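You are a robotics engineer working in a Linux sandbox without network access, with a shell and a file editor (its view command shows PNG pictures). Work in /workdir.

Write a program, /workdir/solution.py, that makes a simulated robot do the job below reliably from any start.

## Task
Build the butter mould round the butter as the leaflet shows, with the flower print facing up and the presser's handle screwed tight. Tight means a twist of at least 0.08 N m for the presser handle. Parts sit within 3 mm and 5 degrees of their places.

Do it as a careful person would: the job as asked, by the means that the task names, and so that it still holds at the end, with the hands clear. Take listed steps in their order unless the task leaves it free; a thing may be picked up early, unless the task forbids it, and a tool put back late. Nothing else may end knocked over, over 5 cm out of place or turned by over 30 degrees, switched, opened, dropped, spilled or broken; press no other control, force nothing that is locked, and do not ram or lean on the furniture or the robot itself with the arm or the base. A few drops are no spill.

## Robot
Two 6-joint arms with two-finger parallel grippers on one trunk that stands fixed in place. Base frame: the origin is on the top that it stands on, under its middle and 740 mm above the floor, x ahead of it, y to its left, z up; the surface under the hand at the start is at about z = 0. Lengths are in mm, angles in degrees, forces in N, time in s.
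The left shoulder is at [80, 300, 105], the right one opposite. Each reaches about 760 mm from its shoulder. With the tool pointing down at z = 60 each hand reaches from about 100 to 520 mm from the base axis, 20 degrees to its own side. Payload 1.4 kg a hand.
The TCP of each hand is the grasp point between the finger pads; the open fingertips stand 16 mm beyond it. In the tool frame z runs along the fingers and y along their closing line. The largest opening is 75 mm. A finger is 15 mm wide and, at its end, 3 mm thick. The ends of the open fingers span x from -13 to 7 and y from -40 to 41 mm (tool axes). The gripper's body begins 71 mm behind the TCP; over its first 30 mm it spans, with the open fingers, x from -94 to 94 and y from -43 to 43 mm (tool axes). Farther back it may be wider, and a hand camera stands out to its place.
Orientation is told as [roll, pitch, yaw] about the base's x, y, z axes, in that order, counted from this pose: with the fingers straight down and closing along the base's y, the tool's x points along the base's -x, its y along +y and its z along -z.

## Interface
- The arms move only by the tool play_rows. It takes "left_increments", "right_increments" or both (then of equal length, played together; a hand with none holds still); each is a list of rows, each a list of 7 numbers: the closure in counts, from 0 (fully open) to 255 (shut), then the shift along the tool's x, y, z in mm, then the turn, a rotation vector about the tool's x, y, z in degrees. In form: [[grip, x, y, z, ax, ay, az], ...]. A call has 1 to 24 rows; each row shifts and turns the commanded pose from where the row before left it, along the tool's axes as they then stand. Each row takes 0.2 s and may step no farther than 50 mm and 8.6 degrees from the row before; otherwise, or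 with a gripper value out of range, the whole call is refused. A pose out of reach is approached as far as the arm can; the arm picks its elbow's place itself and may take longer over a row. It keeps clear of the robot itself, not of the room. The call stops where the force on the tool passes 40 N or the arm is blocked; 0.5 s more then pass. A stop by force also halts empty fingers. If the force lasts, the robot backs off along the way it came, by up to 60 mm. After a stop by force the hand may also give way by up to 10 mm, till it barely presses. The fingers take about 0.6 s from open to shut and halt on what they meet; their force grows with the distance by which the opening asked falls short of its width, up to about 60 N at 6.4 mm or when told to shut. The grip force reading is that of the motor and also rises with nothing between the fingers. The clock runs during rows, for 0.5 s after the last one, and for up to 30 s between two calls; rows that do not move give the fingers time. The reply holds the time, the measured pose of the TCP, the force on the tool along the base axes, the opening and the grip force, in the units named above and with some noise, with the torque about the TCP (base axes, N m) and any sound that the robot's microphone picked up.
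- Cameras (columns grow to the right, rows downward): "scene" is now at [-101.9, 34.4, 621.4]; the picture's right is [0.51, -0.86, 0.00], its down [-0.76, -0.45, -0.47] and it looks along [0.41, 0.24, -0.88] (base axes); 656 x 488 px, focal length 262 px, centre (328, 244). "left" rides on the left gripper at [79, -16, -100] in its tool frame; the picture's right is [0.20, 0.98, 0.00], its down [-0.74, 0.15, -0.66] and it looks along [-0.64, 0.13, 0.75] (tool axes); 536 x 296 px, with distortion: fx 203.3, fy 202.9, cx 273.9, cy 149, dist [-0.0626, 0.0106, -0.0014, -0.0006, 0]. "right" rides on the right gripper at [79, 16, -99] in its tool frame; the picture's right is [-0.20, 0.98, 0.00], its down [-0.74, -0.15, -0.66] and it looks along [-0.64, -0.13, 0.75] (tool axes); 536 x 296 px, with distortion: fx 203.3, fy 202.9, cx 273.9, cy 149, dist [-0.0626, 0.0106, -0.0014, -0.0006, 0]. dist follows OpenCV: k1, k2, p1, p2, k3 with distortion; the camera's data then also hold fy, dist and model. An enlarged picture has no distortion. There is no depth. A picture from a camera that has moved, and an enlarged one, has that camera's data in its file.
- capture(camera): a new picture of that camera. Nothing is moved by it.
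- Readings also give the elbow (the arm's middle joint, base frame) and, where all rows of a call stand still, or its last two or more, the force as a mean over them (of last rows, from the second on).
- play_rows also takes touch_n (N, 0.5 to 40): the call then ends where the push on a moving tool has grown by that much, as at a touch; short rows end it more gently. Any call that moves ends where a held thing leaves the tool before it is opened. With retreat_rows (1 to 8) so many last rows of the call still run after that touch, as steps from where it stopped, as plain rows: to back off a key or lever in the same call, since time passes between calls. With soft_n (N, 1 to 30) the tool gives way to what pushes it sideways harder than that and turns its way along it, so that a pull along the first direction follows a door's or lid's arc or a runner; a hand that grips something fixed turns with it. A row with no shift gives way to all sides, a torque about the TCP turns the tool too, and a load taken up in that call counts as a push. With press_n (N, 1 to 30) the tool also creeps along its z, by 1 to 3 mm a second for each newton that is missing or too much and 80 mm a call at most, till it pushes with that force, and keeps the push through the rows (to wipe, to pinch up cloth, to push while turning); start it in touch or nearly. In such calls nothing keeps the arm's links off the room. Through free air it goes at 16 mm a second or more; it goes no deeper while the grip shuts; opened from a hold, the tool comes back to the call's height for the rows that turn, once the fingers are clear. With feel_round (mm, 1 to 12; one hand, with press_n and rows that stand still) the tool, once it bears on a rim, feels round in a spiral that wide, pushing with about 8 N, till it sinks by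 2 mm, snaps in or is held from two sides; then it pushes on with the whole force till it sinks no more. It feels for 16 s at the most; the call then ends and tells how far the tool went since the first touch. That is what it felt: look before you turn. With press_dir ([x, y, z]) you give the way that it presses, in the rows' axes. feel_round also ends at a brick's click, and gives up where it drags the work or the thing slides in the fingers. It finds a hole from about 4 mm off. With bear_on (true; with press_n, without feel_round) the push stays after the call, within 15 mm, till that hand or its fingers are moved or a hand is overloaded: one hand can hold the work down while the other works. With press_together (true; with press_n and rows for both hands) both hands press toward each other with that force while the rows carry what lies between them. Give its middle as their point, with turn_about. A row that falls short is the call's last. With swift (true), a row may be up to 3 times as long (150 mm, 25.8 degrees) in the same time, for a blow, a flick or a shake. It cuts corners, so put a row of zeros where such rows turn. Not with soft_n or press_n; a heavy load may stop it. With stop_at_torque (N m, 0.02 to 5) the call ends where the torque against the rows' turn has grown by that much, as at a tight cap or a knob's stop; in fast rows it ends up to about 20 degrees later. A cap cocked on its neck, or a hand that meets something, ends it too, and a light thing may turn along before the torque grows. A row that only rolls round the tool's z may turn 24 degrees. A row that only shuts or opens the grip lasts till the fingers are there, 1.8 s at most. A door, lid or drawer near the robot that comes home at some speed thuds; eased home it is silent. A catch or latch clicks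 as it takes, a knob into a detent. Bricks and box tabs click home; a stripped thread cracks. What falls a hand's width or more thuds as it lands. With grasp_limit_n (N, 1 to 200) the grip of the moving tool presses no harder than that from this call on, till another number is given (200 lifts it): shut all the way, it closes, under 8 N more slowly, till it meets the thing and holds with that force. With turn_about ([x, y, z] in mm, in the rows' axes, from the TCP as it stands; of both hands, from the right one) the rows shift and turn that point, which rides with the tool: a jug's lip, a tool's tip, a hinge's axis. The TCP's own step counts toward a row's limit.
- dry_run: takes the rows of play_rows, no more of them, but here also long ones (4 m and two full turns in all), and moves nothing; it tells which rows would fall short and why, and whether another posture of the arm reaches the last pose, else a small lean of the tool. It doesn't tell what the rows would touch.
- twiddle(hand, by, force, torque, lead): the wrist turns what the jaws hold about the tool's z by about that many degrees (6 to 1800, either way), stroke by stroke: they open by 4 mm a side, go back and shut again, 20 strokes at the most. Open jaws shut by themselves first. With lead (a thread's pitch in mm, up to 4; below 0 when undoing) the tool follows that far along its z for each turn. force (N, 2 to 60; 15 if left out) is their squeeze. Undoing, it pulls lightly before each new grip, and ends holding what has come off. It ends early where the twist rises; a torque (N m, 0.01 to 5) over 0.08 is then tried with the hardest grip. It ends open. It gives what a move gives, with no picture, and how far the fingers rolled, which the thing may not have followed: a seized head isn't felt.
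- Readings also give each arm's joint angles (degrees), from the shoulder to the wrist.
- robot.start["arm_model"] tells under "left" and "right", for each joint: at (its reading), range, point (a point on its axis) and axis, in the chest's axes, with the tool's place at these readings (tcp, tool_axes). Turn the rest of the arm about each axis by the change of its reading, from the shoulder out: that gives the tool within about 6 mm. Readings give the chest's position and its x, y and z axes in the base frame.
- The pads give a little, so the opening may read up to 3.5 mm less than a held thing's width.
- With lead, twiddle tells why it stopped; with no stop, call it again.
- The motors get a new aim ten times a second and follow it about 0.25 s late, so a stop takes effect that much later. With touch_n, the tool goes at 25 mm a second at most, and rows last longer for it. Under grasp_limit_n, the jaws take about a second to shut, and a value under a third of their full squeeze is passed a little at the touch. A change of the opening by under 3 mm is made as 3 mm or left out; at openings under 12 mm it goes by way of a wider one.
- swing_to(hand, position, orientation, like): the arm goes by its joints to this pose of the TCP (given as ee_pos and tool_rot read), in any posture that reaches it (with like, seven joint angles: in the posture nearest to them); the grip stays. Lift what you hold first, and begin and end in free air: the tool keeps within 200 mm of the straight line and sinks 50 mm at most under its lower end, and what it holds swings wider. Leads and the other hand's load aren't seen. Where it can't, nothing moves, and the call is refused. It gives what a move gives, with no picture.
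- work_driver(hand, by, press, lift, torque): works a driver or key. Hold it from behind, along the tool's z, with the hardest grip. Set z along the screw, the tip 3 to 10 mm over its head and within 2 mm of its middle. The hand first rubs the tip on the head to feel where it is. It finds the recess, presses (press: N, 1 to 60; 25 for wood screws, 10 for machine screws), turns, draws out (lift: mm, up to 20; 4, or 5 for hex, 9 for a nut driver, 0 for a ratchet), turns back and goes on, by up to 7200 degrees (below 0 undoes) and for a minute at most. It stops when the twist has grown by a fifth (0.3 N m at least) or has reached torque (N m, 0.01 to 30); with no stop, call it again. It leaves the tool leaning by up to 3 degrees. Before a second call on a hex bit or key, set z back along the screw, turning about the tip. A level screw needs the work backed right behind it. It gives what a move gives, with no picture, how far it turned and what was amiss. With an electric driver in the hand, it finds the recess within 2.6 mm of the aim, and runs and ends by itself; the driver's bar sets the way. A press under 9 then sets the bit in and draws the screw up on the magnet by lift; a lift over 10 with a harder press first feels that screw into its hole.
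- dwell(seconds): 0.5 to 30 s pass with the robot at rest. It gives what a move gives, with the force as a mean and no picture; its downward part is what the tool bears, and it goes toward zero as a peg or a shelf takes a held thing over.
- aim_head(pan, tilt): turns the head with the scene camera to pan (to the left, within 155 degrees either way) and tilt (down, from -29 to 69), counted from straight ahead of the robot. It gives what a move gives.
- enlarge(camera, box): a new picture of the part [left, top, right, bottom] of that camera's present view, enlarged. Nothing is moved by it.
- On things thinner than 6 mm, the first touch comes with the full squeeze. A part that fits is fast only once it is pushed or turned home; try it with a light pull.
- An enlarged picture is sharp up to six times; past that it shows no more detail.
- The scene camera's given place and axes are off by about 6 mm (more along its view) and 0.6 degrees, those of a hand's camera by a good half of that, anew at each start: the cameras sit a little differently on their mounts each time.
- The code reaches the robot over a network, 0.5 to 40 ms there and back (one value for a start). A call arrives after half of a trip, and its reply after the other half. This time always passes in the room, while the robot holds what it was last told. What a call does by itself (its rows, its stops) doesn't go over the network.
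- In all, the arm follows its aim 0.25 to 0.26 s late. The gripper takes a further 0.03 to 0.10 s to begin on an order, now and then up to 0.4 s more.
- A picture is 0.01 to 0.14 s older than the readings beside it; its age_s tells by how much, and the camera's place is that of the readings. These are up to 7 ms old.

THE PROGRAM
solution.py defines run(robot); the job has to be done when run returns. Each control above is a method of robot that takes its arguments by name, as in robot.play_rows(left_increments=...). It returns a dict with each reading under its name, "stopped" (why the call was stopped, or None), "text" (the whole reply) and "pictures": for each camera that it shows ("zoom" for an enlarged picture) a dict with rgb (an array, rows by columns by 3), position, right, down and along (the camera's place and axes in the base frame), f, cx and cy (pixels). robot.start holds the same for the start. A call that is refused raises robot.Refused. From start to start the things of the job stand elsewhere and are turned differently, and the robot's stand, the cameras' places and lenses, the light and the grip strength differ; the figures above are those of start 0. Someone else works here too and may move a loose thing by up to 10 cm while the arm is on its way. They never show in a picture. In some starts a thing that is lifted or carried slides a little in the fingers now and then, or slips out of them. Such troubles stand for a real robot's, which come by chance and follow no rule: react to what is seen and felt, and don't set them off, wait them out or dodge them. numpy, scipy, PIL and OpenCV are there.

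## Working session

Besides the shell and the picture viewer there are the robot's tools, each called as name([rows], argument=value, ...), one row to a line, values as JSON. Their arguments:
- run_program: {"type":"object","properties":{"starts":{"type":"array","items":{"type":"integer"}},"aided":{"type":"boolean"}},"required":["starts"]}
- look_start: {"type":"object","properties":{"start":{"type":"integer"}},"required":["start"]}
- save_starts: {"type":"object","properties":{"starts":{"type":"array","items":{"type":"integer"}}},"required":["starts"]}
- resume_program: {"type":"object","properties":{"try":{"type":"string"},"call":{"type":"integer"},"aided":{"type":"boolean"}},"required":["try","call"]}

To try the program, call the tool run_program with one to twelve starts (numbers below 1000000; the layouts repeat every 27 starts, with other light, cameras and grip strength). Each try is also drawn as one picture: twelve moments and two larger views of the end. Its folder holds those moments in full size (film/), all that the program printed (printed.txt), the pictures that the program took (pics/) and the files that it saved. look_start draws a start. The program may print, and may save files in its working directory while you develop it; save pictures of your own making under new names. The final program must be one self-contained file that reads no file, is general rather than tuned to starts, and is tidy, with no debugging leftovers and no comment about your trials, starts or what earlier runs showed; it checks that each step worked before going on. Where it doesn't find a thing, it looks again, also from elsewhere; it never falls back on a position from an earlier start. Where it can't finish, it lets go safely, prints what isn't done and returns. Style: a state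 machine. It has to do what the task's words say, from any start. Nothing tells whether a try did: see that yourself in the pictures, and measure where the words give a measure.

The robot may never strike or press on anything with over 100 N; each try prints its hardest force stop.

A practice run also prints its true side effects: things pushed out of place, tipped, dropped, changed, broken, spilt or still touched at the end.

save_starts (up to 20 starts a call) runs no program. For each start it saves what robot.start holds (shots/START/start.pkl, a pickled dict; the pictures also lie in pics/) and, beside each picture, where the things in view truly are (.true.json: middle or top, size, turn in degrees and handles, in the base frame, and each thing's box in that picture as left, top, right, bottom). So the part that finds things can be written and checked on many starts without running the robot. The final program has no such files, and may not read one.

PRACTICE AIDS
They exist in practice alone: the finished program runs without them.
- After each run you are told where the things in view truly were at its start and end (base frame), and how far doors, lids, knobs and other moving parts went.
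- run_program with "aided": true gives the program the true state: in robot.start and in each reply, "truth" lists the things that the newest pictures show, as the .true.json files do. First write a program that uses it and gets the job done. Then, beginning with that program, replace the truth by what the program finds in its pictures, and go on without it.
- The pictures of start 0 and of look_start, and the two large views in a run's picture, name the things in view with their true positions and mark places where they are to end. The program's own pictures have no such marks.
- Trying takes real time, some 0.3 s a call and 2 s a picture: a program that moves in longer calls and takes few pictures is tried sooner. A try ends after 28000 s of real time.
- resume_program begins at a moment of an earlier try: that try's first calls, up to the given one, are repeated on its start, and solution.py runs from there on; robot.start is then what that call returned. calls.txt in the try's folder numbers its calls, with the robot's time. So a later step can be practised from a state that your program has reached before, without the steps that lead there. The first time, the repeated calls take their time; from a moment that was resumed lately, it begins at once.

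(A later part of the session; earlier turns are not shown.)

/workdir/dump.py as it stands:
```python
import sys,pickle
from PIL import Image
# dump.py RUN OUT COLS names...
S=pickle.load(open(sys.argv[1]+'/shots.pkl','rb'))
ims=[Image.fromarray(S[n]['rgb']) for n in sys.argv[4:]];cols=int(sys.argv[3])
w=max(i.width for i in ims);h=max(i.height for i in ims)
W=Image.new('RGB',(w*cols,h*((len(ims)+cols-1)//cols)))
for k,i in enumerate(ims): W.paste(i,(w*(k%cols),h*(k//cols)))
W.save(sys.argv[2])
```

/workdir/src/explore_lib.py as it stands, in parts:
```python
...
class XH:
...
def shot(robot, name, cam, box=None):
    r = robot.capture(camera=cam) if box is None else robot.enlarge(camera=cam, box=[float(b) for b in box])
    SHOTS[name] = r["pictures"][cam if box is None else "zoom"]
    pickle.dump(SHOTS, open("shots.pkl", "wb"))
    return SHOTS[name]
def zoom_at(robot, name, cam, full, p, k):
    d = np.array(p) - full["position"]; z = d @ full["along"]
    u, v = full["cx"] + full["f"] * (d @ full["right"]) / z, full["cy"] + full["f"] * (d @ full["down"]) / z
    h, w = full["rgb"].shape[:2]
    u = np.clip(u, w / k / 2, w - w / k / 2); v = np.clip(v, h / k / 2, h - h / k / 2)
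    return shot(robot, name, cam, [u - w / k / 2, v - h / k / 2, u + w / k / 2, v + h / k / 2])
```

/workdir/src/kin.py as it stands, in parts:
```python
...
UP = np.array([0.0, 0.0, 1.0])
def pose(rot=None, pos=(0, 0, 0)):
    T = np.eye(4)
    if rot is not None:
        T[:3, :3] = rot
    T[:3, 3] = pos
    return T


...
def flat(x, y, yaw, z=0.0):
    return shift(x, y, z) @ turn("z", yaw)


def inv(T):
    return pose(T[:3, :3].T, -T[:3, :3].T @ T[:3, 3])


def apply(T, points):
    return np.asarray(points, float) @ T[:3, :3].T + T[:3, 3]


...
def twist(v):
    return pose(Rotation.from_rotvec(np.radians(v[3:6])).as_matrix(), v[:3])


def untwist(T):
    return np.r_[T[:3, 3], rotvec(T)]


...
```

View /workdir/tmp/a.png

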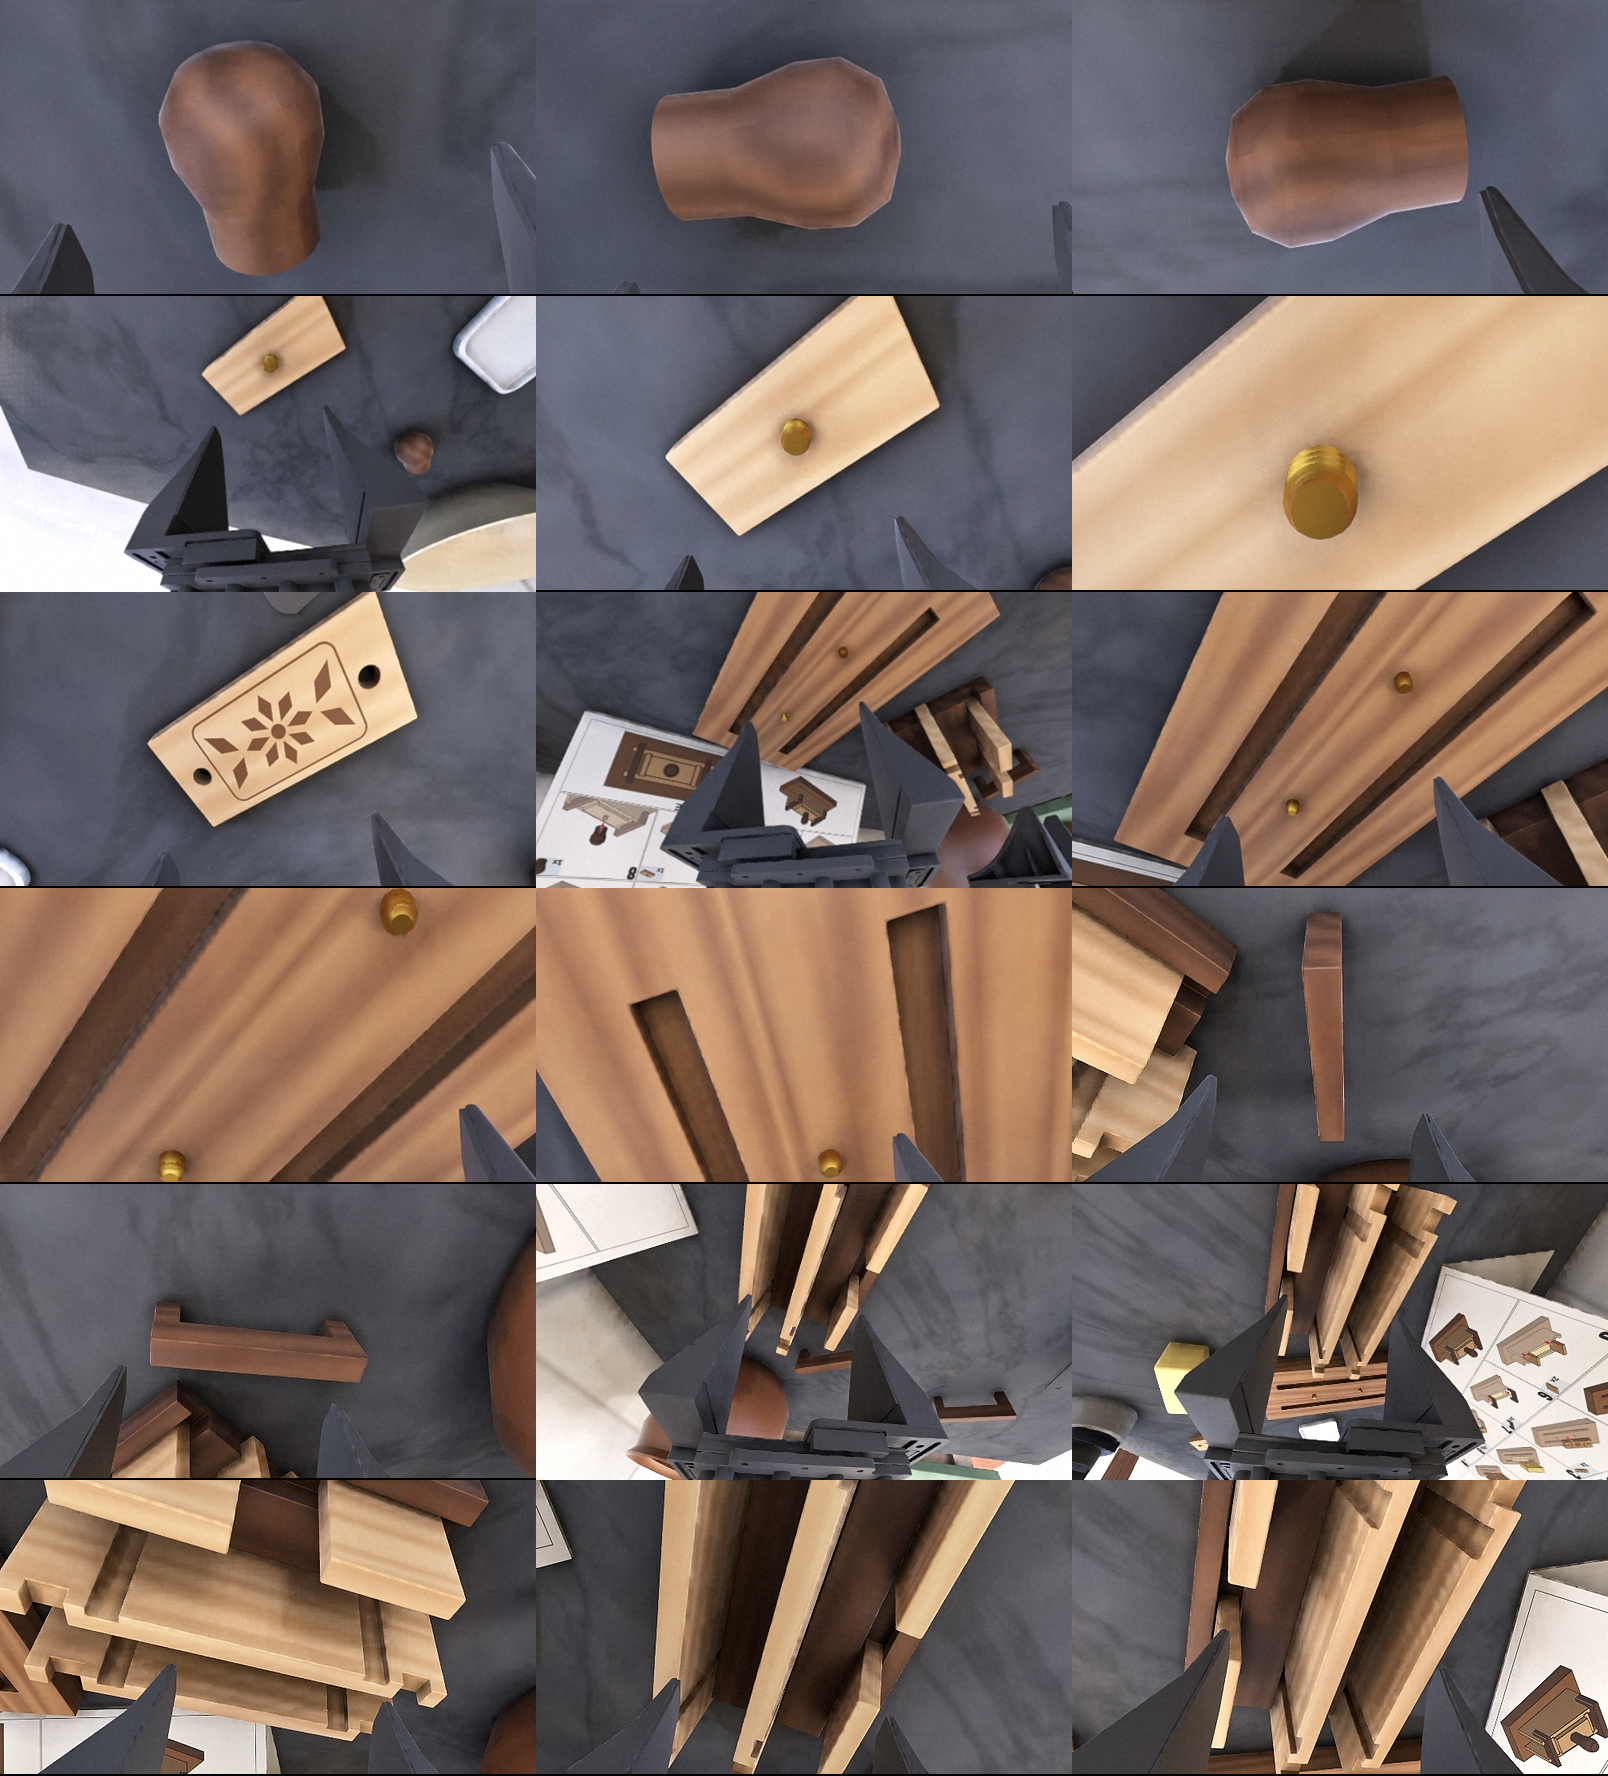

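View /workdir/tmp/b.png

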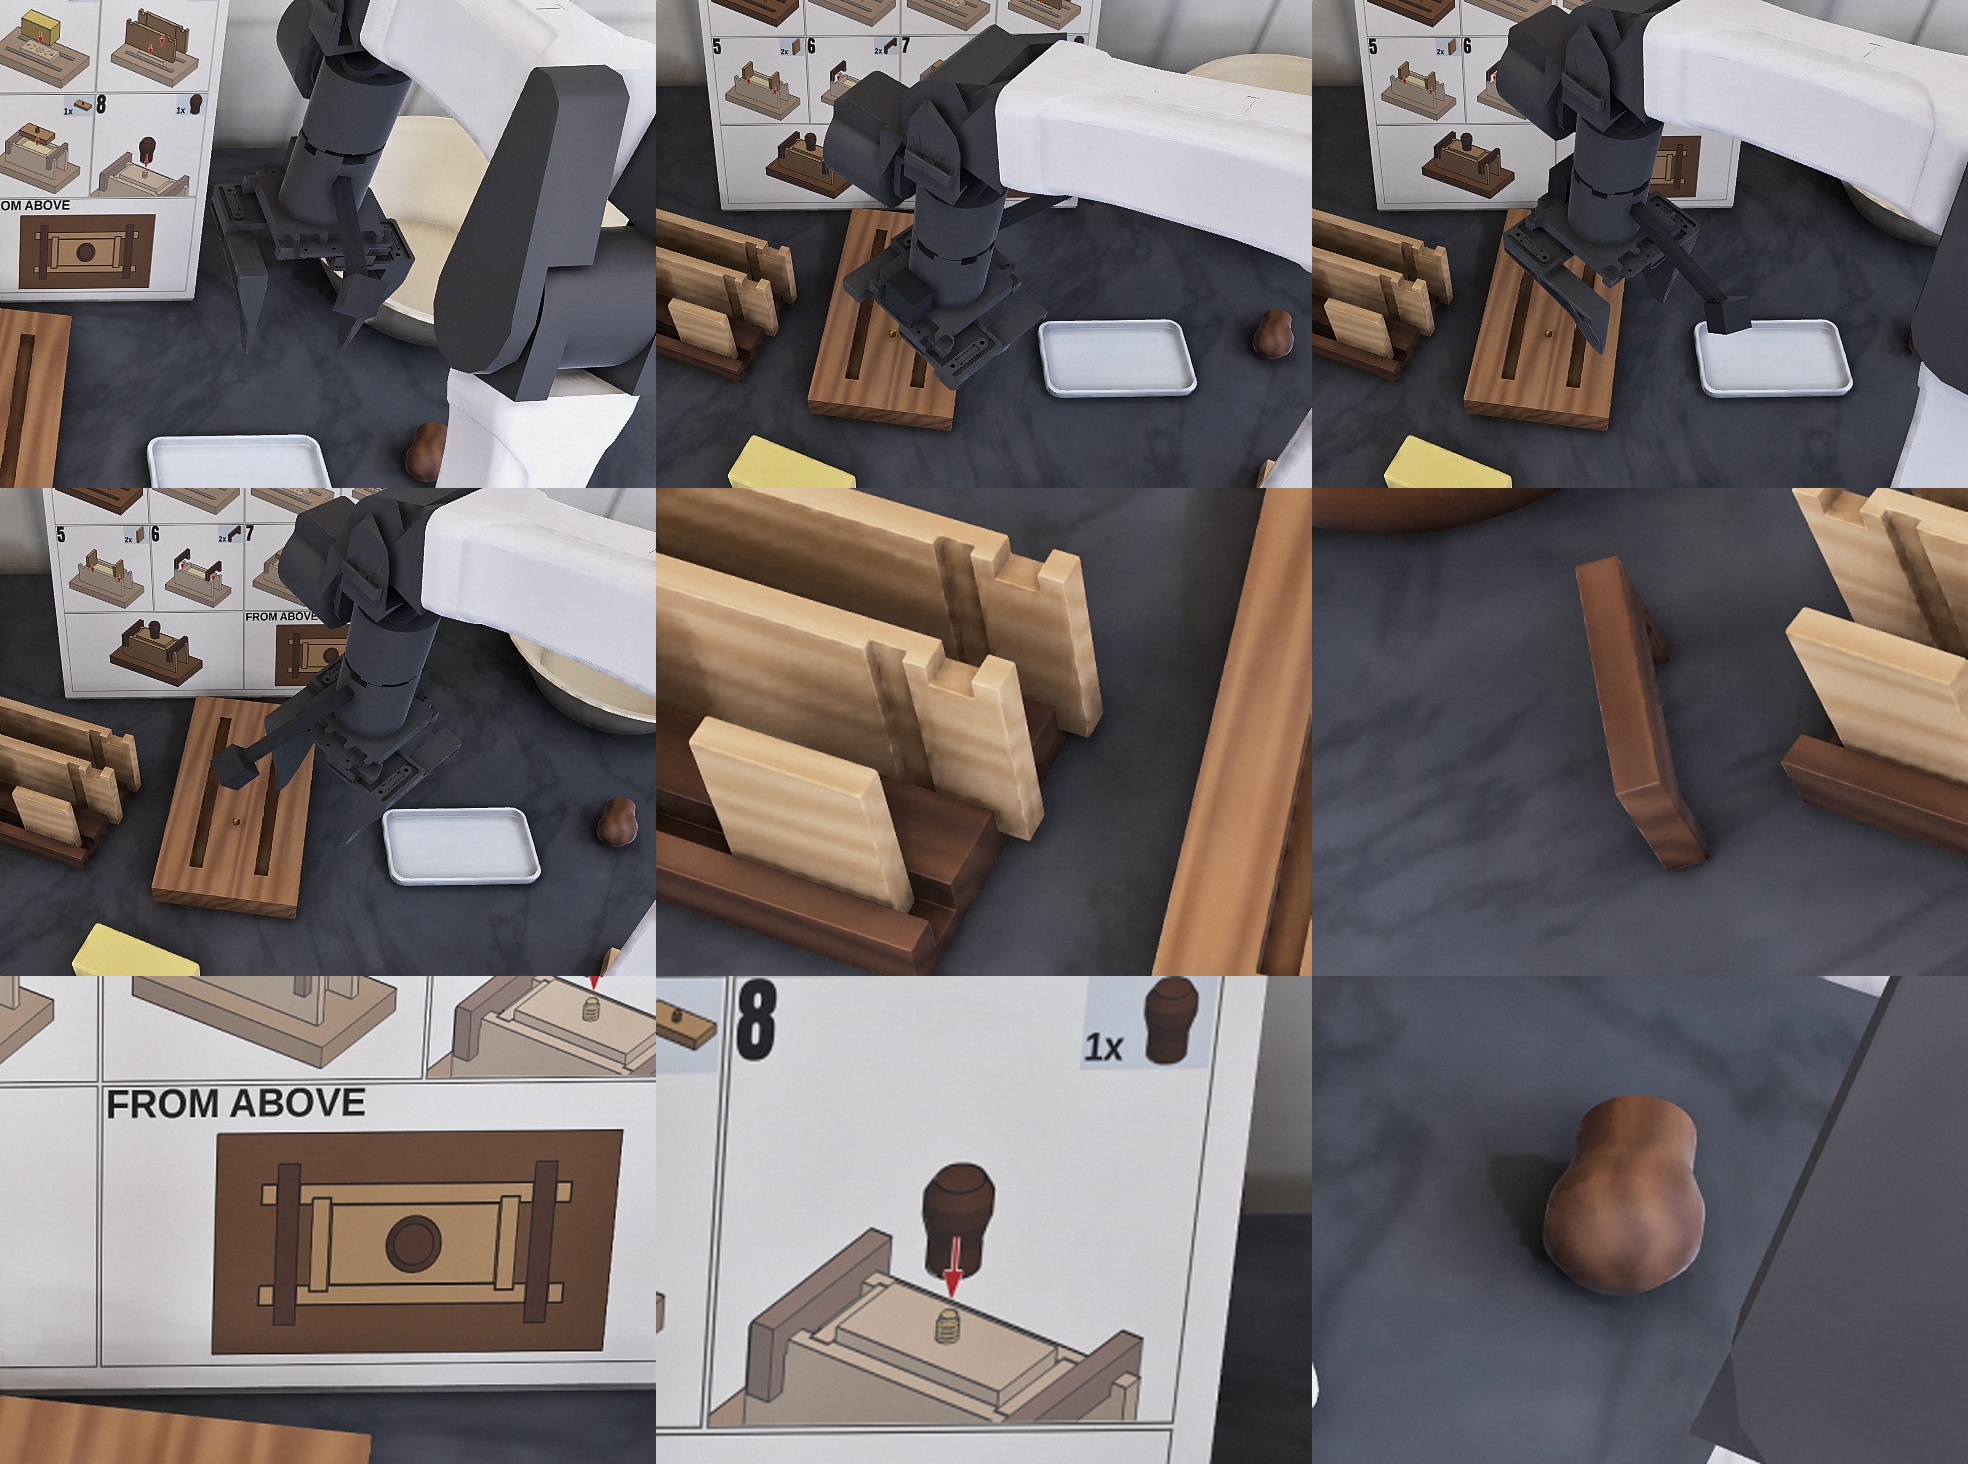

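```bash
cd /workdir
cat > src/shape.py <<'E'


# ---------------------------------------------------------------- shapes

COLOURS = {"table": (78, 80, 92), "hand": (62, 64, 76), "base": (182, 125, 88), "pale": (222, 180, 132),
           "dark": (120, 76, 58), "butter": (232, 220, 125), "brass": (150, 112, 30), "white": (220, 220, 228),
           "hollow": (72, 48, 34)}
COLOUR_AXES = np.array([[0.33, 0.45, 0.22], [0.6, 0.0, -0.6], [-0.45, 0.9, -0.45]])
TINT = {name: COLOUR_AXES @ rgb for name, rgb in COLOURS.items()}


def box_planes(b):
    """Six planes (normal, offset) of the box x0, x1, y0, y1, z0, z1."""
    normals = np.repeat(np.eye(3), 2, axis=0) * np.tile([-1, 1], 3)[:, None]
    return np.c_[normals, np.asarray(b, float) * np.tile([-1, 1], 3)]


def prism_planes(bottom, top):
    """Six planes of a convex solid between two quadrilaterals."""
    bottom, top = np.array(bottom, float), np.array(top, float)
    corners = np.r_[bottom, top]
    faces = [bottom, top] + [corners[[i, (i + 1) % 4, (i + 1) % 4 + 4, i + 4]] for i in range(4)]
    planes = []
    for face in faces:
        n = np.cross(face[2] - face[0], face[3] - face[1])
        n *= np.sign(n @ (face.mean(0) - corners.mean(0))) / np.linalg.norm(n)
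        planes.append([*n, (face @ n).mean()])
    return np.array(planes)


class Shape:
    """Convex solids that hide what lies behind them, and the edges that a camera may see."""

    def __init__(self):
        self.planes, self.tints = np.zeros((0, 6, 4)), np.zeros((0, 3))
        self.edges = np.zeros((0, 4, 3))
        self.creased, self.contrast = np.zeros(0, bool), np.zeros((0, 3))
        self.hollows = np.zeros((0, 6, 4))

    def solid(self, planes, colour):
        self.planes = np.r_[self.planes, [planes]]
        self.tints = np.r_[self.tints, [TINT[colour]]]
        return self

    def lines(self, edges, creased=True, contrast=(0, 0, 0)):
        """Each edge is its two ends and the normals of the two faces that meet in it."""
        edges = np.array(edges, float).reshape(-1, 4, 3)
        self.edges = np.r_[self.edges, edges]
        self.creased = np.r_[self.creased, np.broadcast_to(creased, len(edges))]
        self.contrast = np.r_[self.contrast, np.broadcast_to(contrast, (len(edges), 3))]
        return self

    def block(self, colour, box, cuts=(), hollows=(), bevel=0.2):
        """A box less some other boxes; the hollows among those lie in shadow."""
        cuts = [*cuts, *hollows]
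        grid = [np.unique(np.clip([b[2 * a + k] for b in [box, *cuts] for k in (0, 1)], box[2 * a], box[2 * a + 1]))
                for a in range(3)]
        mid = np.stack(np.meshgrid(*[(g[1:] + g[:-1]) / 2 for g in grid], indexing="ij"), -1)
        full = np.ones(mid.shape[:3], bool)
        for c in cuts:
            full &= ~((mid > c[0::2]) & (mid < c[1::2])).all(-1)
        left = full.copy()
        while left.any():
            lo = np.argwhere(left)[0]
            hi = lo + 1
            for a in range(3):
                while hi[a] < full.shape[a] and full[tuple(map(slice, lo, hi + np.eye(3, dtype=int)[a]))].all():
                    hi[a] += 1
            left[tuple(map(slice, lo, hi))] = False
            self.solid(box_planes([grid[a][k] for a in range(3) for k in (lo[a], hi[a])]), colour)
        padded = np.pad(full, 1)
        for a in range(3):
            b, c = (a + 1) % 3, (a + 2) % 3
            cells = padded.transpose(a, b, c)
            for j, k in np.ndindex(len(grid[b]), len(grid[c])):
                round_edge = cells[:, j:j + 2, k:k + 2].reshape(-1, 4)
                kind = np.where(round_edge.sum(1) == 1, round_edge.argmax(1), -1)
                changes = np.flatnonzero(np.diff(kind))
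                for i0, i1 in zip(changes, changes[1:]):
                    if kind[i1] >= 0:
                        edge = np.zeros((4, 3))
                        edge[2, b], edge[3, c] = 1 - 2 * (kind[i1] // 2), 1 - 2 * (kind[i1] % 2)
                        edge[:2, a], edge[:2, b], edge[:2, c] = grid[a][[i0, i1]], grid[b][j], grid[c][k]
                        edge[:2] -= bevel * (edge[2] + edge[3])
                        self.lines(edge)
        for h in hollows:
            self.hollows = np.r_[self.hollows, [box_planes(np.array(h) + np.tile([-0.1, 0.1], 3))]]
        return self

    def lathe(self, colour, profile, at=(0, 0), facets=24):
        """A body turned about z, from (radius, height) points that run upward."""
        profile = np.array(profile, float)
        step = np.diff(profile, axis=0)
        slope = np.c_[step[:, 1], -step[:, 0]] / np.linalg.norm(step, axis=1)[:, None]
        slope = np.r_[[[0, -1]], slope, [[0, 1]]]

        def spun(v, k, origin=(0, 0)):
            a = 2 * np.pi * k / facets
            return [origin[0] + v[0] * np.cos(a), origin[1] + v[0] * np.sin(a), v[1]]

        rings = [[spun(p, k, at), spun(p, k + 1, at), spun(slope[i], k + 0.5), spun(slope[i + 1], k + 0.5)]
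                 for i, p in enumerate(profile) for k in range(facets) if slope[i, 1] < slope[i + 1, 1]]
        ribs = [[spun(profile[i], k, at), spun(profile[i + 1], k, at), spun(slope[i + 1], k - 0.5),
                 spun(slope[i + 1], k + 0.5)] for i in range(len(step)) for k in range(facets)]
        self.lines(rings + ribs, False)
        for (r0, z0), (r1, z1) in zip(profile, profile[1:]):
            for phase in (0, 1, 2):
                ends = [[spun((1.03 * r, z), facets * (k + phase / 3) / 4, at) for k in range(4)]
                        for r, z in ((r0, z0), (r1, z1))]
                self.solid(prism_planes(*ends), colour)
        return self

    def marking(self, outline, z, inside, outside):
        """A patch of another colour on an upward face; its outline runs anticlockwise."""
        points = np.c_[outline, np.full(len(outline), z)]
        return self.lines([[a, b, UP, UP] for a, b in zip(points, np.roll(points, -1, 0))],
                          True, TINT[inside] - TINT[outside])

    def moved(self, T):
        out = Shape()
        out.__dict__.update(self.__dict__)
        for name in ("planes", "hollows"):
            normals = getattr(self, name)[..., :3] @ T[:3, :3].T
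            setattr(out, name, np.concatenate([normals, (getattr(self, name)[..., 3] + normals @ T[:3, 3])[..., None]], -1))
        out.edges = self.edges @ T[:3, :3].T
        out.edges[:, :2] += T[:3, 3]
        return out

    @staticmethod
    def joined(shapes):
        out = Shape()
        for name, empty in list(out.__dict__.items()):
            setattr(out, name, np.concatenate([empty] + [getattr(s, name) for s in shapes]))
        return out

    def cast(self, origin, rays):
        """For each ray: how many of its lengths to the first solid, and the colour to expect there."""
        if not len(self.planes):
            return np.full(len(rays), np.inf), np.tile(TINT["table"], (len(rays), 1))
        normals = self.planes[..., :3]
        rate = (rays @ normals.reshape(-1, 3).T).reshape(len(rays), -1, 6)
        rate[rate == 0] = 1e-12
        t = (self.planes[..., 3] - normals @ origin) / rate
        enter = np.where(rate < 0, t, -np.inf).max(2)
        leave = np.where(rate > 0, t, np.inf).min(2)
        enter[(enter > leave) | (enter < 0)] = np.inf
        first, reach = enter.argmin(1), enter.min(1)
        tint = np.where(np.isfinite(reach)[:, None], self.tints[first], TINT["table"])
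        spots = origin + rays * np.minimum(reach, 1e3)[:, None]
        for h in self.hollows:
            tint[(spots @ h[:, :3].T < h[:, 3]).all(1)] = TINT["hollow"]
        return reach, tint


def circle(x, y, radius, corners=16):
    a = np.arange(corners) * 2 * np.pi / corners
    return np.c_[x + radius * np.cos(a), y + radius * np.sin(a)]
E
cat > src/vision.py <<'E'


# ---------------------------------------------------------------- fitting shapes to pictures

class View:
    """An undistorted picture and the pose of its camera."""

    def __init__(self, picture, T=None):
        rgb = np.ascontiguousarray(picture["rgb"])
        self.f, self.centre = picture["f"], np.array([picture["cx"], picture["cy"]]) - 0.5
        self.size = np.array(rgb.shape[1::-1])
        if picture.get("dist") is not None:
            lens = np.array([[self.f, 0, self.centre[0]], [0, picture["fy"], self.centre[1]], [0, 0, 1]])
            ideal = lens.copy()
            ideal[1, 1] = self.f
            rgb = cv2.undistort(rgb, lens, np.array(picture["dist"], float), None, ideal)
        self.rgb = rgb
        self.T = camera_pose(picture) if T is None else T
        self.colour = rgb.astype(np.float32) @ COLOUR_AXES.T.astype(np.float32)
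        self.slopes = {}

    def project(self, points):
        p = apply(inv(self.T), points)
        return self.centre + self.f * p[..., :2] / np.maximum(p[..., 2:], 1.0)

    def rays(self, pixels):
        return np.c_[(pixels - self.centre) / self.f, np.ones(len(pixels))] @ self.T[:3, :3].T

    def covers(self, pixels, border=3):
        return ((pixels > border) & (pixels < self.size - 1 - border)).all(-1)

    def gradient(self, blur, pixels, normals):
        """The change of colour across the picture along the normals, scaled to a step's height."""
        if blur not in self.slopes:
            soft = cv2.GaussianBlur(self.colour, (0, 0), blur) * np.float32(2.5 * np.hypot(blur, 1.0) / 8)
            self.slopes[blur] = cv2.Sobel(soft, -1, 1, 0), cv2.Sobel(soft, -1, 0, 1)
        gx, gy = (lookup(g, pixels) for g in self.slopes[blur])
        return gx * normals[:, None, :1].astype(np.float32) + gy * normals[:, None, 1:].astype(np.float32)


def camera_pose(picture):
    axes = np.c_[picture["right"], picture["down"], picture["along"]]
    return pose(Rotation.from_matrix(axes).as_matrix(), picture["position"])


def lookup(image, pixels):
    pixels = pixels.astype(np.float32)
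    return cv2.remap(image, pixels[..., 0], pixels[..., 1], cv2.INTER_LINEAR, borderMode=cv2.BORDER_CONSTANT)


def adjoint(T):
    """Carries a small motion (mm, degrees) from the axes of T into the axes that T is given in."""
    R, p = T[:3, :3], T[:3, 3]
    return np.block([[R, np.radians(np.cross(p, R.T).T)], [np.zeros((3, 3)), R]])


def spread(sigmas, T=np.eye(4)):
    """The covariance of independent errors that act along and about the axes of T."""
    A = adjoint(T) * np.asarray(sigmas, float)
    return A @ A.T


class Samples:
    """Points on the edges of a shape that a view shows, with the step in colour to expect across each."""

    def __init__(self, shape, T, view, others, spacing):
        self.view = view
        placed = shape.moved(T)
        eye = view.T[:3, 3]
        a, b, n1, n2 = placed.edges.transpose(1, 0, 2)
        front1, front2 = ((eye - a) * n1).sum(1) > 0, ((eye - a) * n2).sum(1) > 0
        shown = (front1 != front2) | (placed.creased & front1)
        length = np.linalg.norm(b - a, axis=1)
        depth = np.maximum(np.linalg.norm((a + b) / 2 - eye, axis=1), 40.0)
        count = np.where(shown, np.ceil(length * view.f / depth / spacing), 0).astype(int)
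        edge = np.repeat(np.arange(len(a)), count)
        along = (np.arange(len(edge)) - np.repeat(np.cumsum(count) - count, count) + 0.5) / count[edge]
        way = (b - a)[edge] / length[edge, None]
        points = a[edge] + way * (along * length[edge])[:, None]
        pixels = view.project(points)
        tangent = (view.project(points + 0.1 * way) - pixels) * 10
        stretch = np.linalg.norm(tangent, axis=1) + 1e-9
        normals = np.c_[tangent[:, 1], -tangent[:, 0]] / stretch[:, None]
        weight = np.minimum(stretch * length[edge] / count[edge] / spacing, 1.5)
        keep = view.covers(pixels) & ((points - eye) @ view.T[:3, 2] > 20)
        edge, points, pixels, normals, weight = (v[keep] for v in (edge, points, pixels, normals, weight))
        keep = np.zeros(len(edge), bool)
        step = np.zeros((len(edge), 3))
        if len(edge):
            scene = Shape.joined([placed, others])
            distance = (points - eye) @ view.T[:3, 2]
            clear = (n1 + n2)[edge] * 0.35
            keep = scene.cast(eye, points + clear - eye)[0] > 0.995
            (reach1, tint1), (reach2, tint2) = (scene.cast(eye, view.rays(pixels + s * normals)) for s in (2.0, -2.0))
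            for s in (3.5, -3.5):
                keep &= others.cast(eye, view.rays(pixels + s * normals))[0] > distance - 3
            step = np.where(placed.contrast[edge].any(1)[:, None], placed.contrast[edge], tint1 - tint2)
            weight = weight * np.where(np.linalg.norm(step, axis=1) > 15, 1.0, 0.5)
        self.edge, self.pixels, self.normals, self.weight = (v[keep] for v in (edge, pixels, normals, weight))
        self.points = apply(inv(T), points[keep])
        height = np.linalg.norm(step[keep], axis=1)
        self.signed = height > 15
        self.step = (step[keep] / np.maximum(height, 1)[:, None]).astype(np.float32)

    def response(self, pixels, blur):
        """How much each place looks like the sample's edge, in steps of colour."""
        g = self.view.gradient(blur, pixels, self.normals)
        size = np.sqrt((g * g).sum(2))
        agree = (g * self.step[:, None]).sum(2)
        return np.where(self.signed[:, None], np.clip(1.5 * agree, 0, size), size)

    def motion(self, T):
        """Pixels per mm and per degree that the samples move with the shape."""
        here = self.view.project(apply(T, self.points))
        return np.stack([(self.view.project(apply(T @ twist(d), self.points)) - here) * 100 for d in np.eye(6) / 100], -1)

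    def offsets(self, T, reach):
        """The distance along each normal to the edge in the picture, and how far to trust it."""
        way = np.arange(-reach - 1, reach + 1.01, 0.5)
        here = self.view.project(apply(T, self.points))
        line = here[:, None] + self.normals[:, None] * way[None, :, None]
        side = (self.normals[:, ::-1] * [1.3, -1.3])[:, None]
        profile = sum(self.response(line + k * side, 0.8) for k in (-1, 0, 1)) / 3
        mid, before, after = profile[:, 1:-1], profile[:, :-2], profile[:, 2:]
        merit = (mid >= before) * (mid > after) * mid / (mid + 25) * np.exp(-0.5 * (way[1:-1] / (0.7 * reach)) ** 2)
        rows, best = np.arange(len(here)), merit.argmax(1)
        m, b, a = mid[rows, best], before[rows, best], after[rows, best]
        offset = way[best + 1] + 0.25 * (a - b) / np.maximum(2 * m - a - b, 1e-6)
        trust = np.where(merit[rows, best] > 0, m * m / (m * m + 15.0 ** 2), 0)
        return np.where(trust > 0, offset, 0), trust


Fit = namedtuple("Fit", "T cov support amount")


def refine(shape, T, prior, cov, views, others, reaches):
    """Draw the shape's edges onto those in the pictures, held by what was known before."""
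    known = np.linalg.inv(cov + 1e-8 * np.eye(6))
    info, support, amount = known, 0.0, 0.0
    for reach in reaches:
        sets = [s for s in (Samples(shape, T, v, others, 7.0) for v in views) if len(s.edge)]
        if not sets:
            return Fit(T, cov, 0.0, 0.0)
        J = np.concatenate([(s.motion(T) * s.normals[:, :, None]).sum(1) for s in sets])
        weight = np.concatenate([s.weight for s in sets])
        for _ in range(2):
            offset, trust = (np.concatenate(v) for v in zip(*(s.offsets(T, reach) for s in sets)))
            away, move = untwist(inv(prior) @ T), np.zeros(6)
            for scale in np.array([0.6, 0.4, 0.3, 0.25]) * reach:
                w = weight * trust / (1 + ((offset - J @ move) / scale) ** 2) ** 2 / (0.7 + 0.2 * reach) ** 2
                info = known + J.T @ (w[:, None] * J)
                move = np.linalg.solve(info, J.T @ (w * offset) - known @ away)
            T = T @ twist(move)
        amount = weight.sum()
        support = (weight * trust * np.exp(-0.5 * ((offset - J @ move) / 1.2) ** 2)).sum() / amount
    return Fit(T, np.linalg.inv(info), support, amount)


def guesses(shape, T, cov, view, others, most):
    """The likeliest poses on a grid along the three ways in which the picture is least sure."""
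    s = Samples(shape, T, view, others, 7.0)
    if len(s.edge) > 160:
        s = Samples(shape, T, view, others, 7.0 * len(s.edge) / 160)
    if len(s.edge) < 8:
        return [T]
    root = np.linalg.cholesky(cov + 1e-8 * np.eye(6))
    motion = s.motion(T) @ root
    _, size, ways = np.linalg.svd(motion.reshape(-1, 6) / np.sqrt(len(s.edge)), full_matrices=False)
    blur = float(np.clip(np.round((125 * size[:3].prod() / 6000) ** (1 / 3) / 1.5), 1.5, 6))
    axes = [np.linspace(-2.8, 2.8, 2 * min(int(2.8 * v / (1.5 * blur)) + 1, 20) + 1) for v in size[:3]]
    grid = np.stack(np.meshgrid(*axes, indexing="ij"), -1).reshape(-1, 3)
    grid = grid[np.linalg.norm(grid, axis=1) < 3.2]
    moves = grid @ ways[:3]
    r = s.response(s.pixels[:, None] + (motion @ moves.T).transpose(0, 2, 1), blur)
    score = s.weight @ (r / (r + 30)) / s.weight.sum() - 0.004 * (grid ** 2).sum(1)
    found, top = [], score.max()
    while len(found) < most and score.max() > 0.8 * top - 0.01:
        best = score.argmax()
        found.append(T @ twist(root @ moves[best]))
        score[np.linalg.norm((grid - grid[best]) * size[:3], axis=1) < 4 * blur] = -1
    return found


def fit(shape, T, cov, views, others=Shape(), tries=3):
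    """The pose of a shape that is near T, with covariance cov in its own axes."""
    starts = guesses(shape, T, cov, views[0], others, tries) if tries else [T]
    rough = [refine(shape, start, T, cov, views[:1], others, (9, 5, 3) if tries else (4,)) for start in starts]
    best = max(rough, key=lambda f: f.support * np.sqrt(f.amount))
    return refine(shape, best.T, T, cov, views, others, (4, 2.5))
E
cat > src/head.py <<'E'
from collections import namedtuple

import cv2
E
cat > dev.py <<'E'
import pickle, json, time, glob, sys
def load(*names):
    src=''.join(open(f'/workdir/src/{n}.py').read() for n in names)
    return src
exec(load('head','kin','shape','vision'))
np.set_printoptions(precision=2,suppress=True,linewidth=170)
def draw(view, items, others=None, k=2, crop=None):
    im=cv2.resize(view.rgb,None,fx=k,fy=k,interpolation=cv2.INTER_CUBIC)
    for n,(shape,T) in enumerate(items):
        o=Shape.joined([s.moved(t) for m,(s,t) in enumerate(items) if m!=n]+([others] if others else []))
        s=Samples(shape,T,view,o,5.0)
        if not len(s.edge): continue
        off,tr=s.offsets(T,2.5)
        for p,o_,t in zip(s.pixels,off,tr):
            c=(0,255,0) if abs(o_)<0.8 and t>.3 else ((0,200,255) if t>.3 else (255,0,255))
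            cv2.circle(im,tuple(np.round(((p+.5)*k-.5)*16).astype(int).tolist()),16,c,-1,cv2.LINE_AA,4)
    return im
def save(ims,path,cols=2):
    w=max(i.shape[1] for i in ims);h=max(i.shape[0] for i in ims)
    W=np.zeros((h*((len(ims)+cols-1)//cols),w*cols,3),np.uint8)
    for k,i in enumerate(ims): W[h*(k//cols):h*(k//cols)+i.shape[0],w*(k%cols):w*(k%cols)+i.shape[1]]=i
    cv2.imwrite(path,W[...,::-1])
E
cat > measure.py <<'E'
exec(open('dev.py').read())
S=pickle.load(open('runs/006_start3/shots.pkl','rb'))
def base(d):
    s=Shape().block('base',(-130,130,-70,70,0,d['H']),hollows=[(-d['sl'],d['sl'],y-d['sw']/2,y+d['sw']/2,d['H']-d['sd'],d['H']) for y in(-d['sy'],d['sy'])],bevel=0.1)
    for x in (-d['px'],d['px']): s.lathe('brass',[(d['pr'],d['H']),(d['pr'],d['H']+d['ph']),(d['pt'],35)],(x,0),12)
    return s
def side(d):
    return Shape().block('pale',(-100,100,-6,6,0,76),cuts=[(x-d['nw']/2,x+d['nw']/2,-6,6,76-d['nd'],76) for x in(-d['nx'],d['nx'])],hollows=[(x-d['gw']/2,x+d['gw']/2,-6,-6+d['gd'],0,76) for x in(-d['gx'],d['gx'])])
def end(d): return Shape().block('pale',(-d['w']/2,d['w']/2,-d['t']/2,d['t']/2,0,68))
def yoke(d): return Shape().block('dark',(-51,51,-d['t']/2,d['t']/2,0,42),cuts=[(-d['g'],d['g'],-9,9,0,d['h'])])
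def plate(d):
    s=Shape().block('pale',(-54,54,-d['w']/2,d['w']/2,0,12))
    for x in (-d['hx'],d['hx']): s.marking(circle(x,0,d['hr']),12,'hollow','pale')
    return s
def presser(d): return Shape().block('pale',(-54,54,-d['w']/2,d['w']/2,0,d['H'])).lathe('brass',[(d['r'],d['H']),(d['r'],d['h']),(d['t'],29)])
def handle(d): return Shape().lathe('dark',[(d['r0'],0),(d['r1'],d['z1']),(d['r2'],d['z2']),(18,d['z3']),(d['r4'],d['z4']),(d['r5'],51)],facets=32)
def measure(name,make,d,groups,iters=4,others=None):
    # groups: list of (views,T0,cov)
    Ts=[]
    sh=make(d)
    for vs,T0,cov in groups:
        f=fit(sh,T0,cov,vs); Ts.append(f.T)
    keys=list(d); d0=dict(d)
    for it in range(iters):
        reach=[6,4,3,2.5,2.5,2.5][it]
        sh=make(d); var=[make({**d,k:d[k]+0.01}) for k in keys]
        n=len(keys)+6*len(groups); A=np.zeros((n,n)); b=np.zeros(n)
        for k,key in enumerate(keys): A[k,k]+=1/9; b[k]+=(d0[key]-d[key])/9
        for g,(vs,T0,cov) in enumerate(groups):
            sl=slice(len(keys)+6*g,len(keys)+6*g+6); K=np.linalg.inv(cov); A[sl,sl]+=K; b[sl]-=K@untwist(inv(T0)@Ts[g])
            for v in vs:
                s=Samples(sh,Ts[g],v,Shape(),4.0)
                if not len(s.edge): continue
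                off,tr=s.offsets(Ts[g],reach)
                J=np.zeros((len(off),n)); J[:,sl]=(s.motion(Ts[g])*s.normals[:,:,None]).sum(1)
                e=sh.edges[s.edge]; t=np.linalg.norm(s.points-e[:,0],axis=1)/np.linalg.norm(e[:,1]-e[:,0],axis=1)
                for k,sv in enumerate(var):
                    e2=sv.edges[s.edge]; p=e2[:,0]+(e2[:,1]-e2[:,0])*t[:,None]
                    J[:,k]=((v.project(apply(Ts[g],p))-s.pixels)*s.normals).sum(1)*100
                w=s.weight*tr/(1+(off/(reach*.5))**2)**2
                A+=J.T@(w[:,None]*J); b+=J.T@(w*off)
        x=np.linalg.solve(A,b)
        for k,key in enumerate(keys): d[key]+=x[k]
        for g in range(len(groups)): Ts[g]=Ts[g]@twist(x[len(keys)+6*g:][:6])
    sd=np.sqrt(np.diag(np.linalg.inv(A)))
    print(name,' '.join(f'{k}={d[k]:.2f}({sd[i]:.2f})' for i,k in enumerate(keys)))
    for (vs,T0,cov),T in zip(groups,Ts):
        print('   cam err',untwist(inv(vs[0].T)@T0@inv(T)@vs[0].T),'sup %.2f'%refine(make(d),T,T0,cov,vs,Shape(),(2.5,)).support)
    return [draw(v,[(make(d),T)],k=1.5) for (vs,_,_),T in zip(groups,Ts) for v in vs]
def G(names,T0):
    vs=[View(S[n]) for n in names]
    sc=names[0].startswith('s_') or names[0].startswith('grip')
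    cov=spread([4,4,6,.5,.5,.5] if sc else [4,4,4,2.5,2.5,2.5],inv(T0)@vs[0].T)+spread([1,1,1,.3,.3,.5])
    return vs,T0,cov
if __name__=='__main__':
  ims=[]
  T=flat(398,-45,-11)
  ims+=measure('base',base,dict(H=25,sl=101,sw=13.5,sd=10,sy=32.5,px=42,pr=3.6,ph=6,pt=2),[G(['s_base'],T),G(['base','base_z2','base_z4'],T),G(['base2','base2_z3'],T)],6)[::2]
  T=flat(419,175,-114,8)
  ims+=measure('side',side,dict(nx=83,nw=15.5,nd=8,gx=61,gw=12,gd=4),[G(['s_rack','s_rackA'],T),G(['rack_z2'],T),G(['s_rack','s_rackA'],flat(461,156,-114,8))],6)[:3]
  T=flat(418,333,19)
  ims+=measure('yoke',yoke,dict(t=14,g=39.5,h=26),[G(['s_yoke'],T),G(['yoke','yoke_z2'],T),G(['yoke2','yoke2_z2'],T)],6)[-1:]
  T=flat(119,-172,173)
  ims+=measure('plate',plate,dict(w=50,hx=42,hr=4.5),[G(['plate','plate_z2'],T)],6)[-1:]
  T=flat(160,-415,62)
  ims+=measure('presser',presser,dict(w=50,H=12,r=6,h=26,t=4.5),[G(['presser','presser_z2','presser_z5'],T)],6)[-1:]
  save(ims,'tmp/a.png',2)
E
time python3 measure.py
```

```text
base H=25.13(0.19) sl=100.55(0.08) sw=13.05(0.02) sd=10.00(3.00) sy=31.98(0.02) px=41.98(0.07) pr=3.46(0.04) ph=5.04(0.19) pt=0.66(0.25)
   cam err [ 2.76  1.37 -1.61 -0.46 -0.04  0.02] sup 0.95
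   cam err [ 2.91 -0.48 -0.98  0.58 -0.64 -1.23] sup 0.87
   cam err [ 3.45 -3.82  1.39 -1.19 -0.58 -1.27] sup 0.82
side nx=82.94(0.06) nw=15.07(0.09) nd=7.97(0.09) gx=61.31(0.04) gw=12.45(0.05) gd=3.76(0.07)
   cam err [-1.06 -1.68 -7.03 -0.72  0.17  0.26] sup 0.68
   cam err [ 1.53  3.16 -1.61  1.08  1.64  1.93] sup 0.68
   cam err [-0.39 -2.07 -7.43 -0.75  0.14  0.26] sup 0.61
yoke t=14.18(0.06) g=38.90(0.17) h=22.49(0.22)
   cam err [  4.96  -4.35 -10.73  -0.81  -0.05  -0.16] sup 0.62
   cam err [-0.87  0.78 -1.73  0.7   1.19  1.6 ] sup 0.86
   cam err [ 3.23  8.24 -3.72  2.71  0.04  0.37] sup 0.76
plate w=50.15(0.11) hx=41.83(0.11) hr=4.31(0.07)
   cam err [-0.3   1.48 -1.72  0.46 -1.12 -0.87] sup 0.94
presser w=49.92(0.08) H=16.88(0.99) r=5.99(0.04) h=25.99(1.20) t=4.50(3.00)
   cam err [ 3.41 -0.71 -5.38  0.48  0.17 -0.76] sup 0.90
real	0m4.539s
user	0m5.009s
sys	0m0.481s
```

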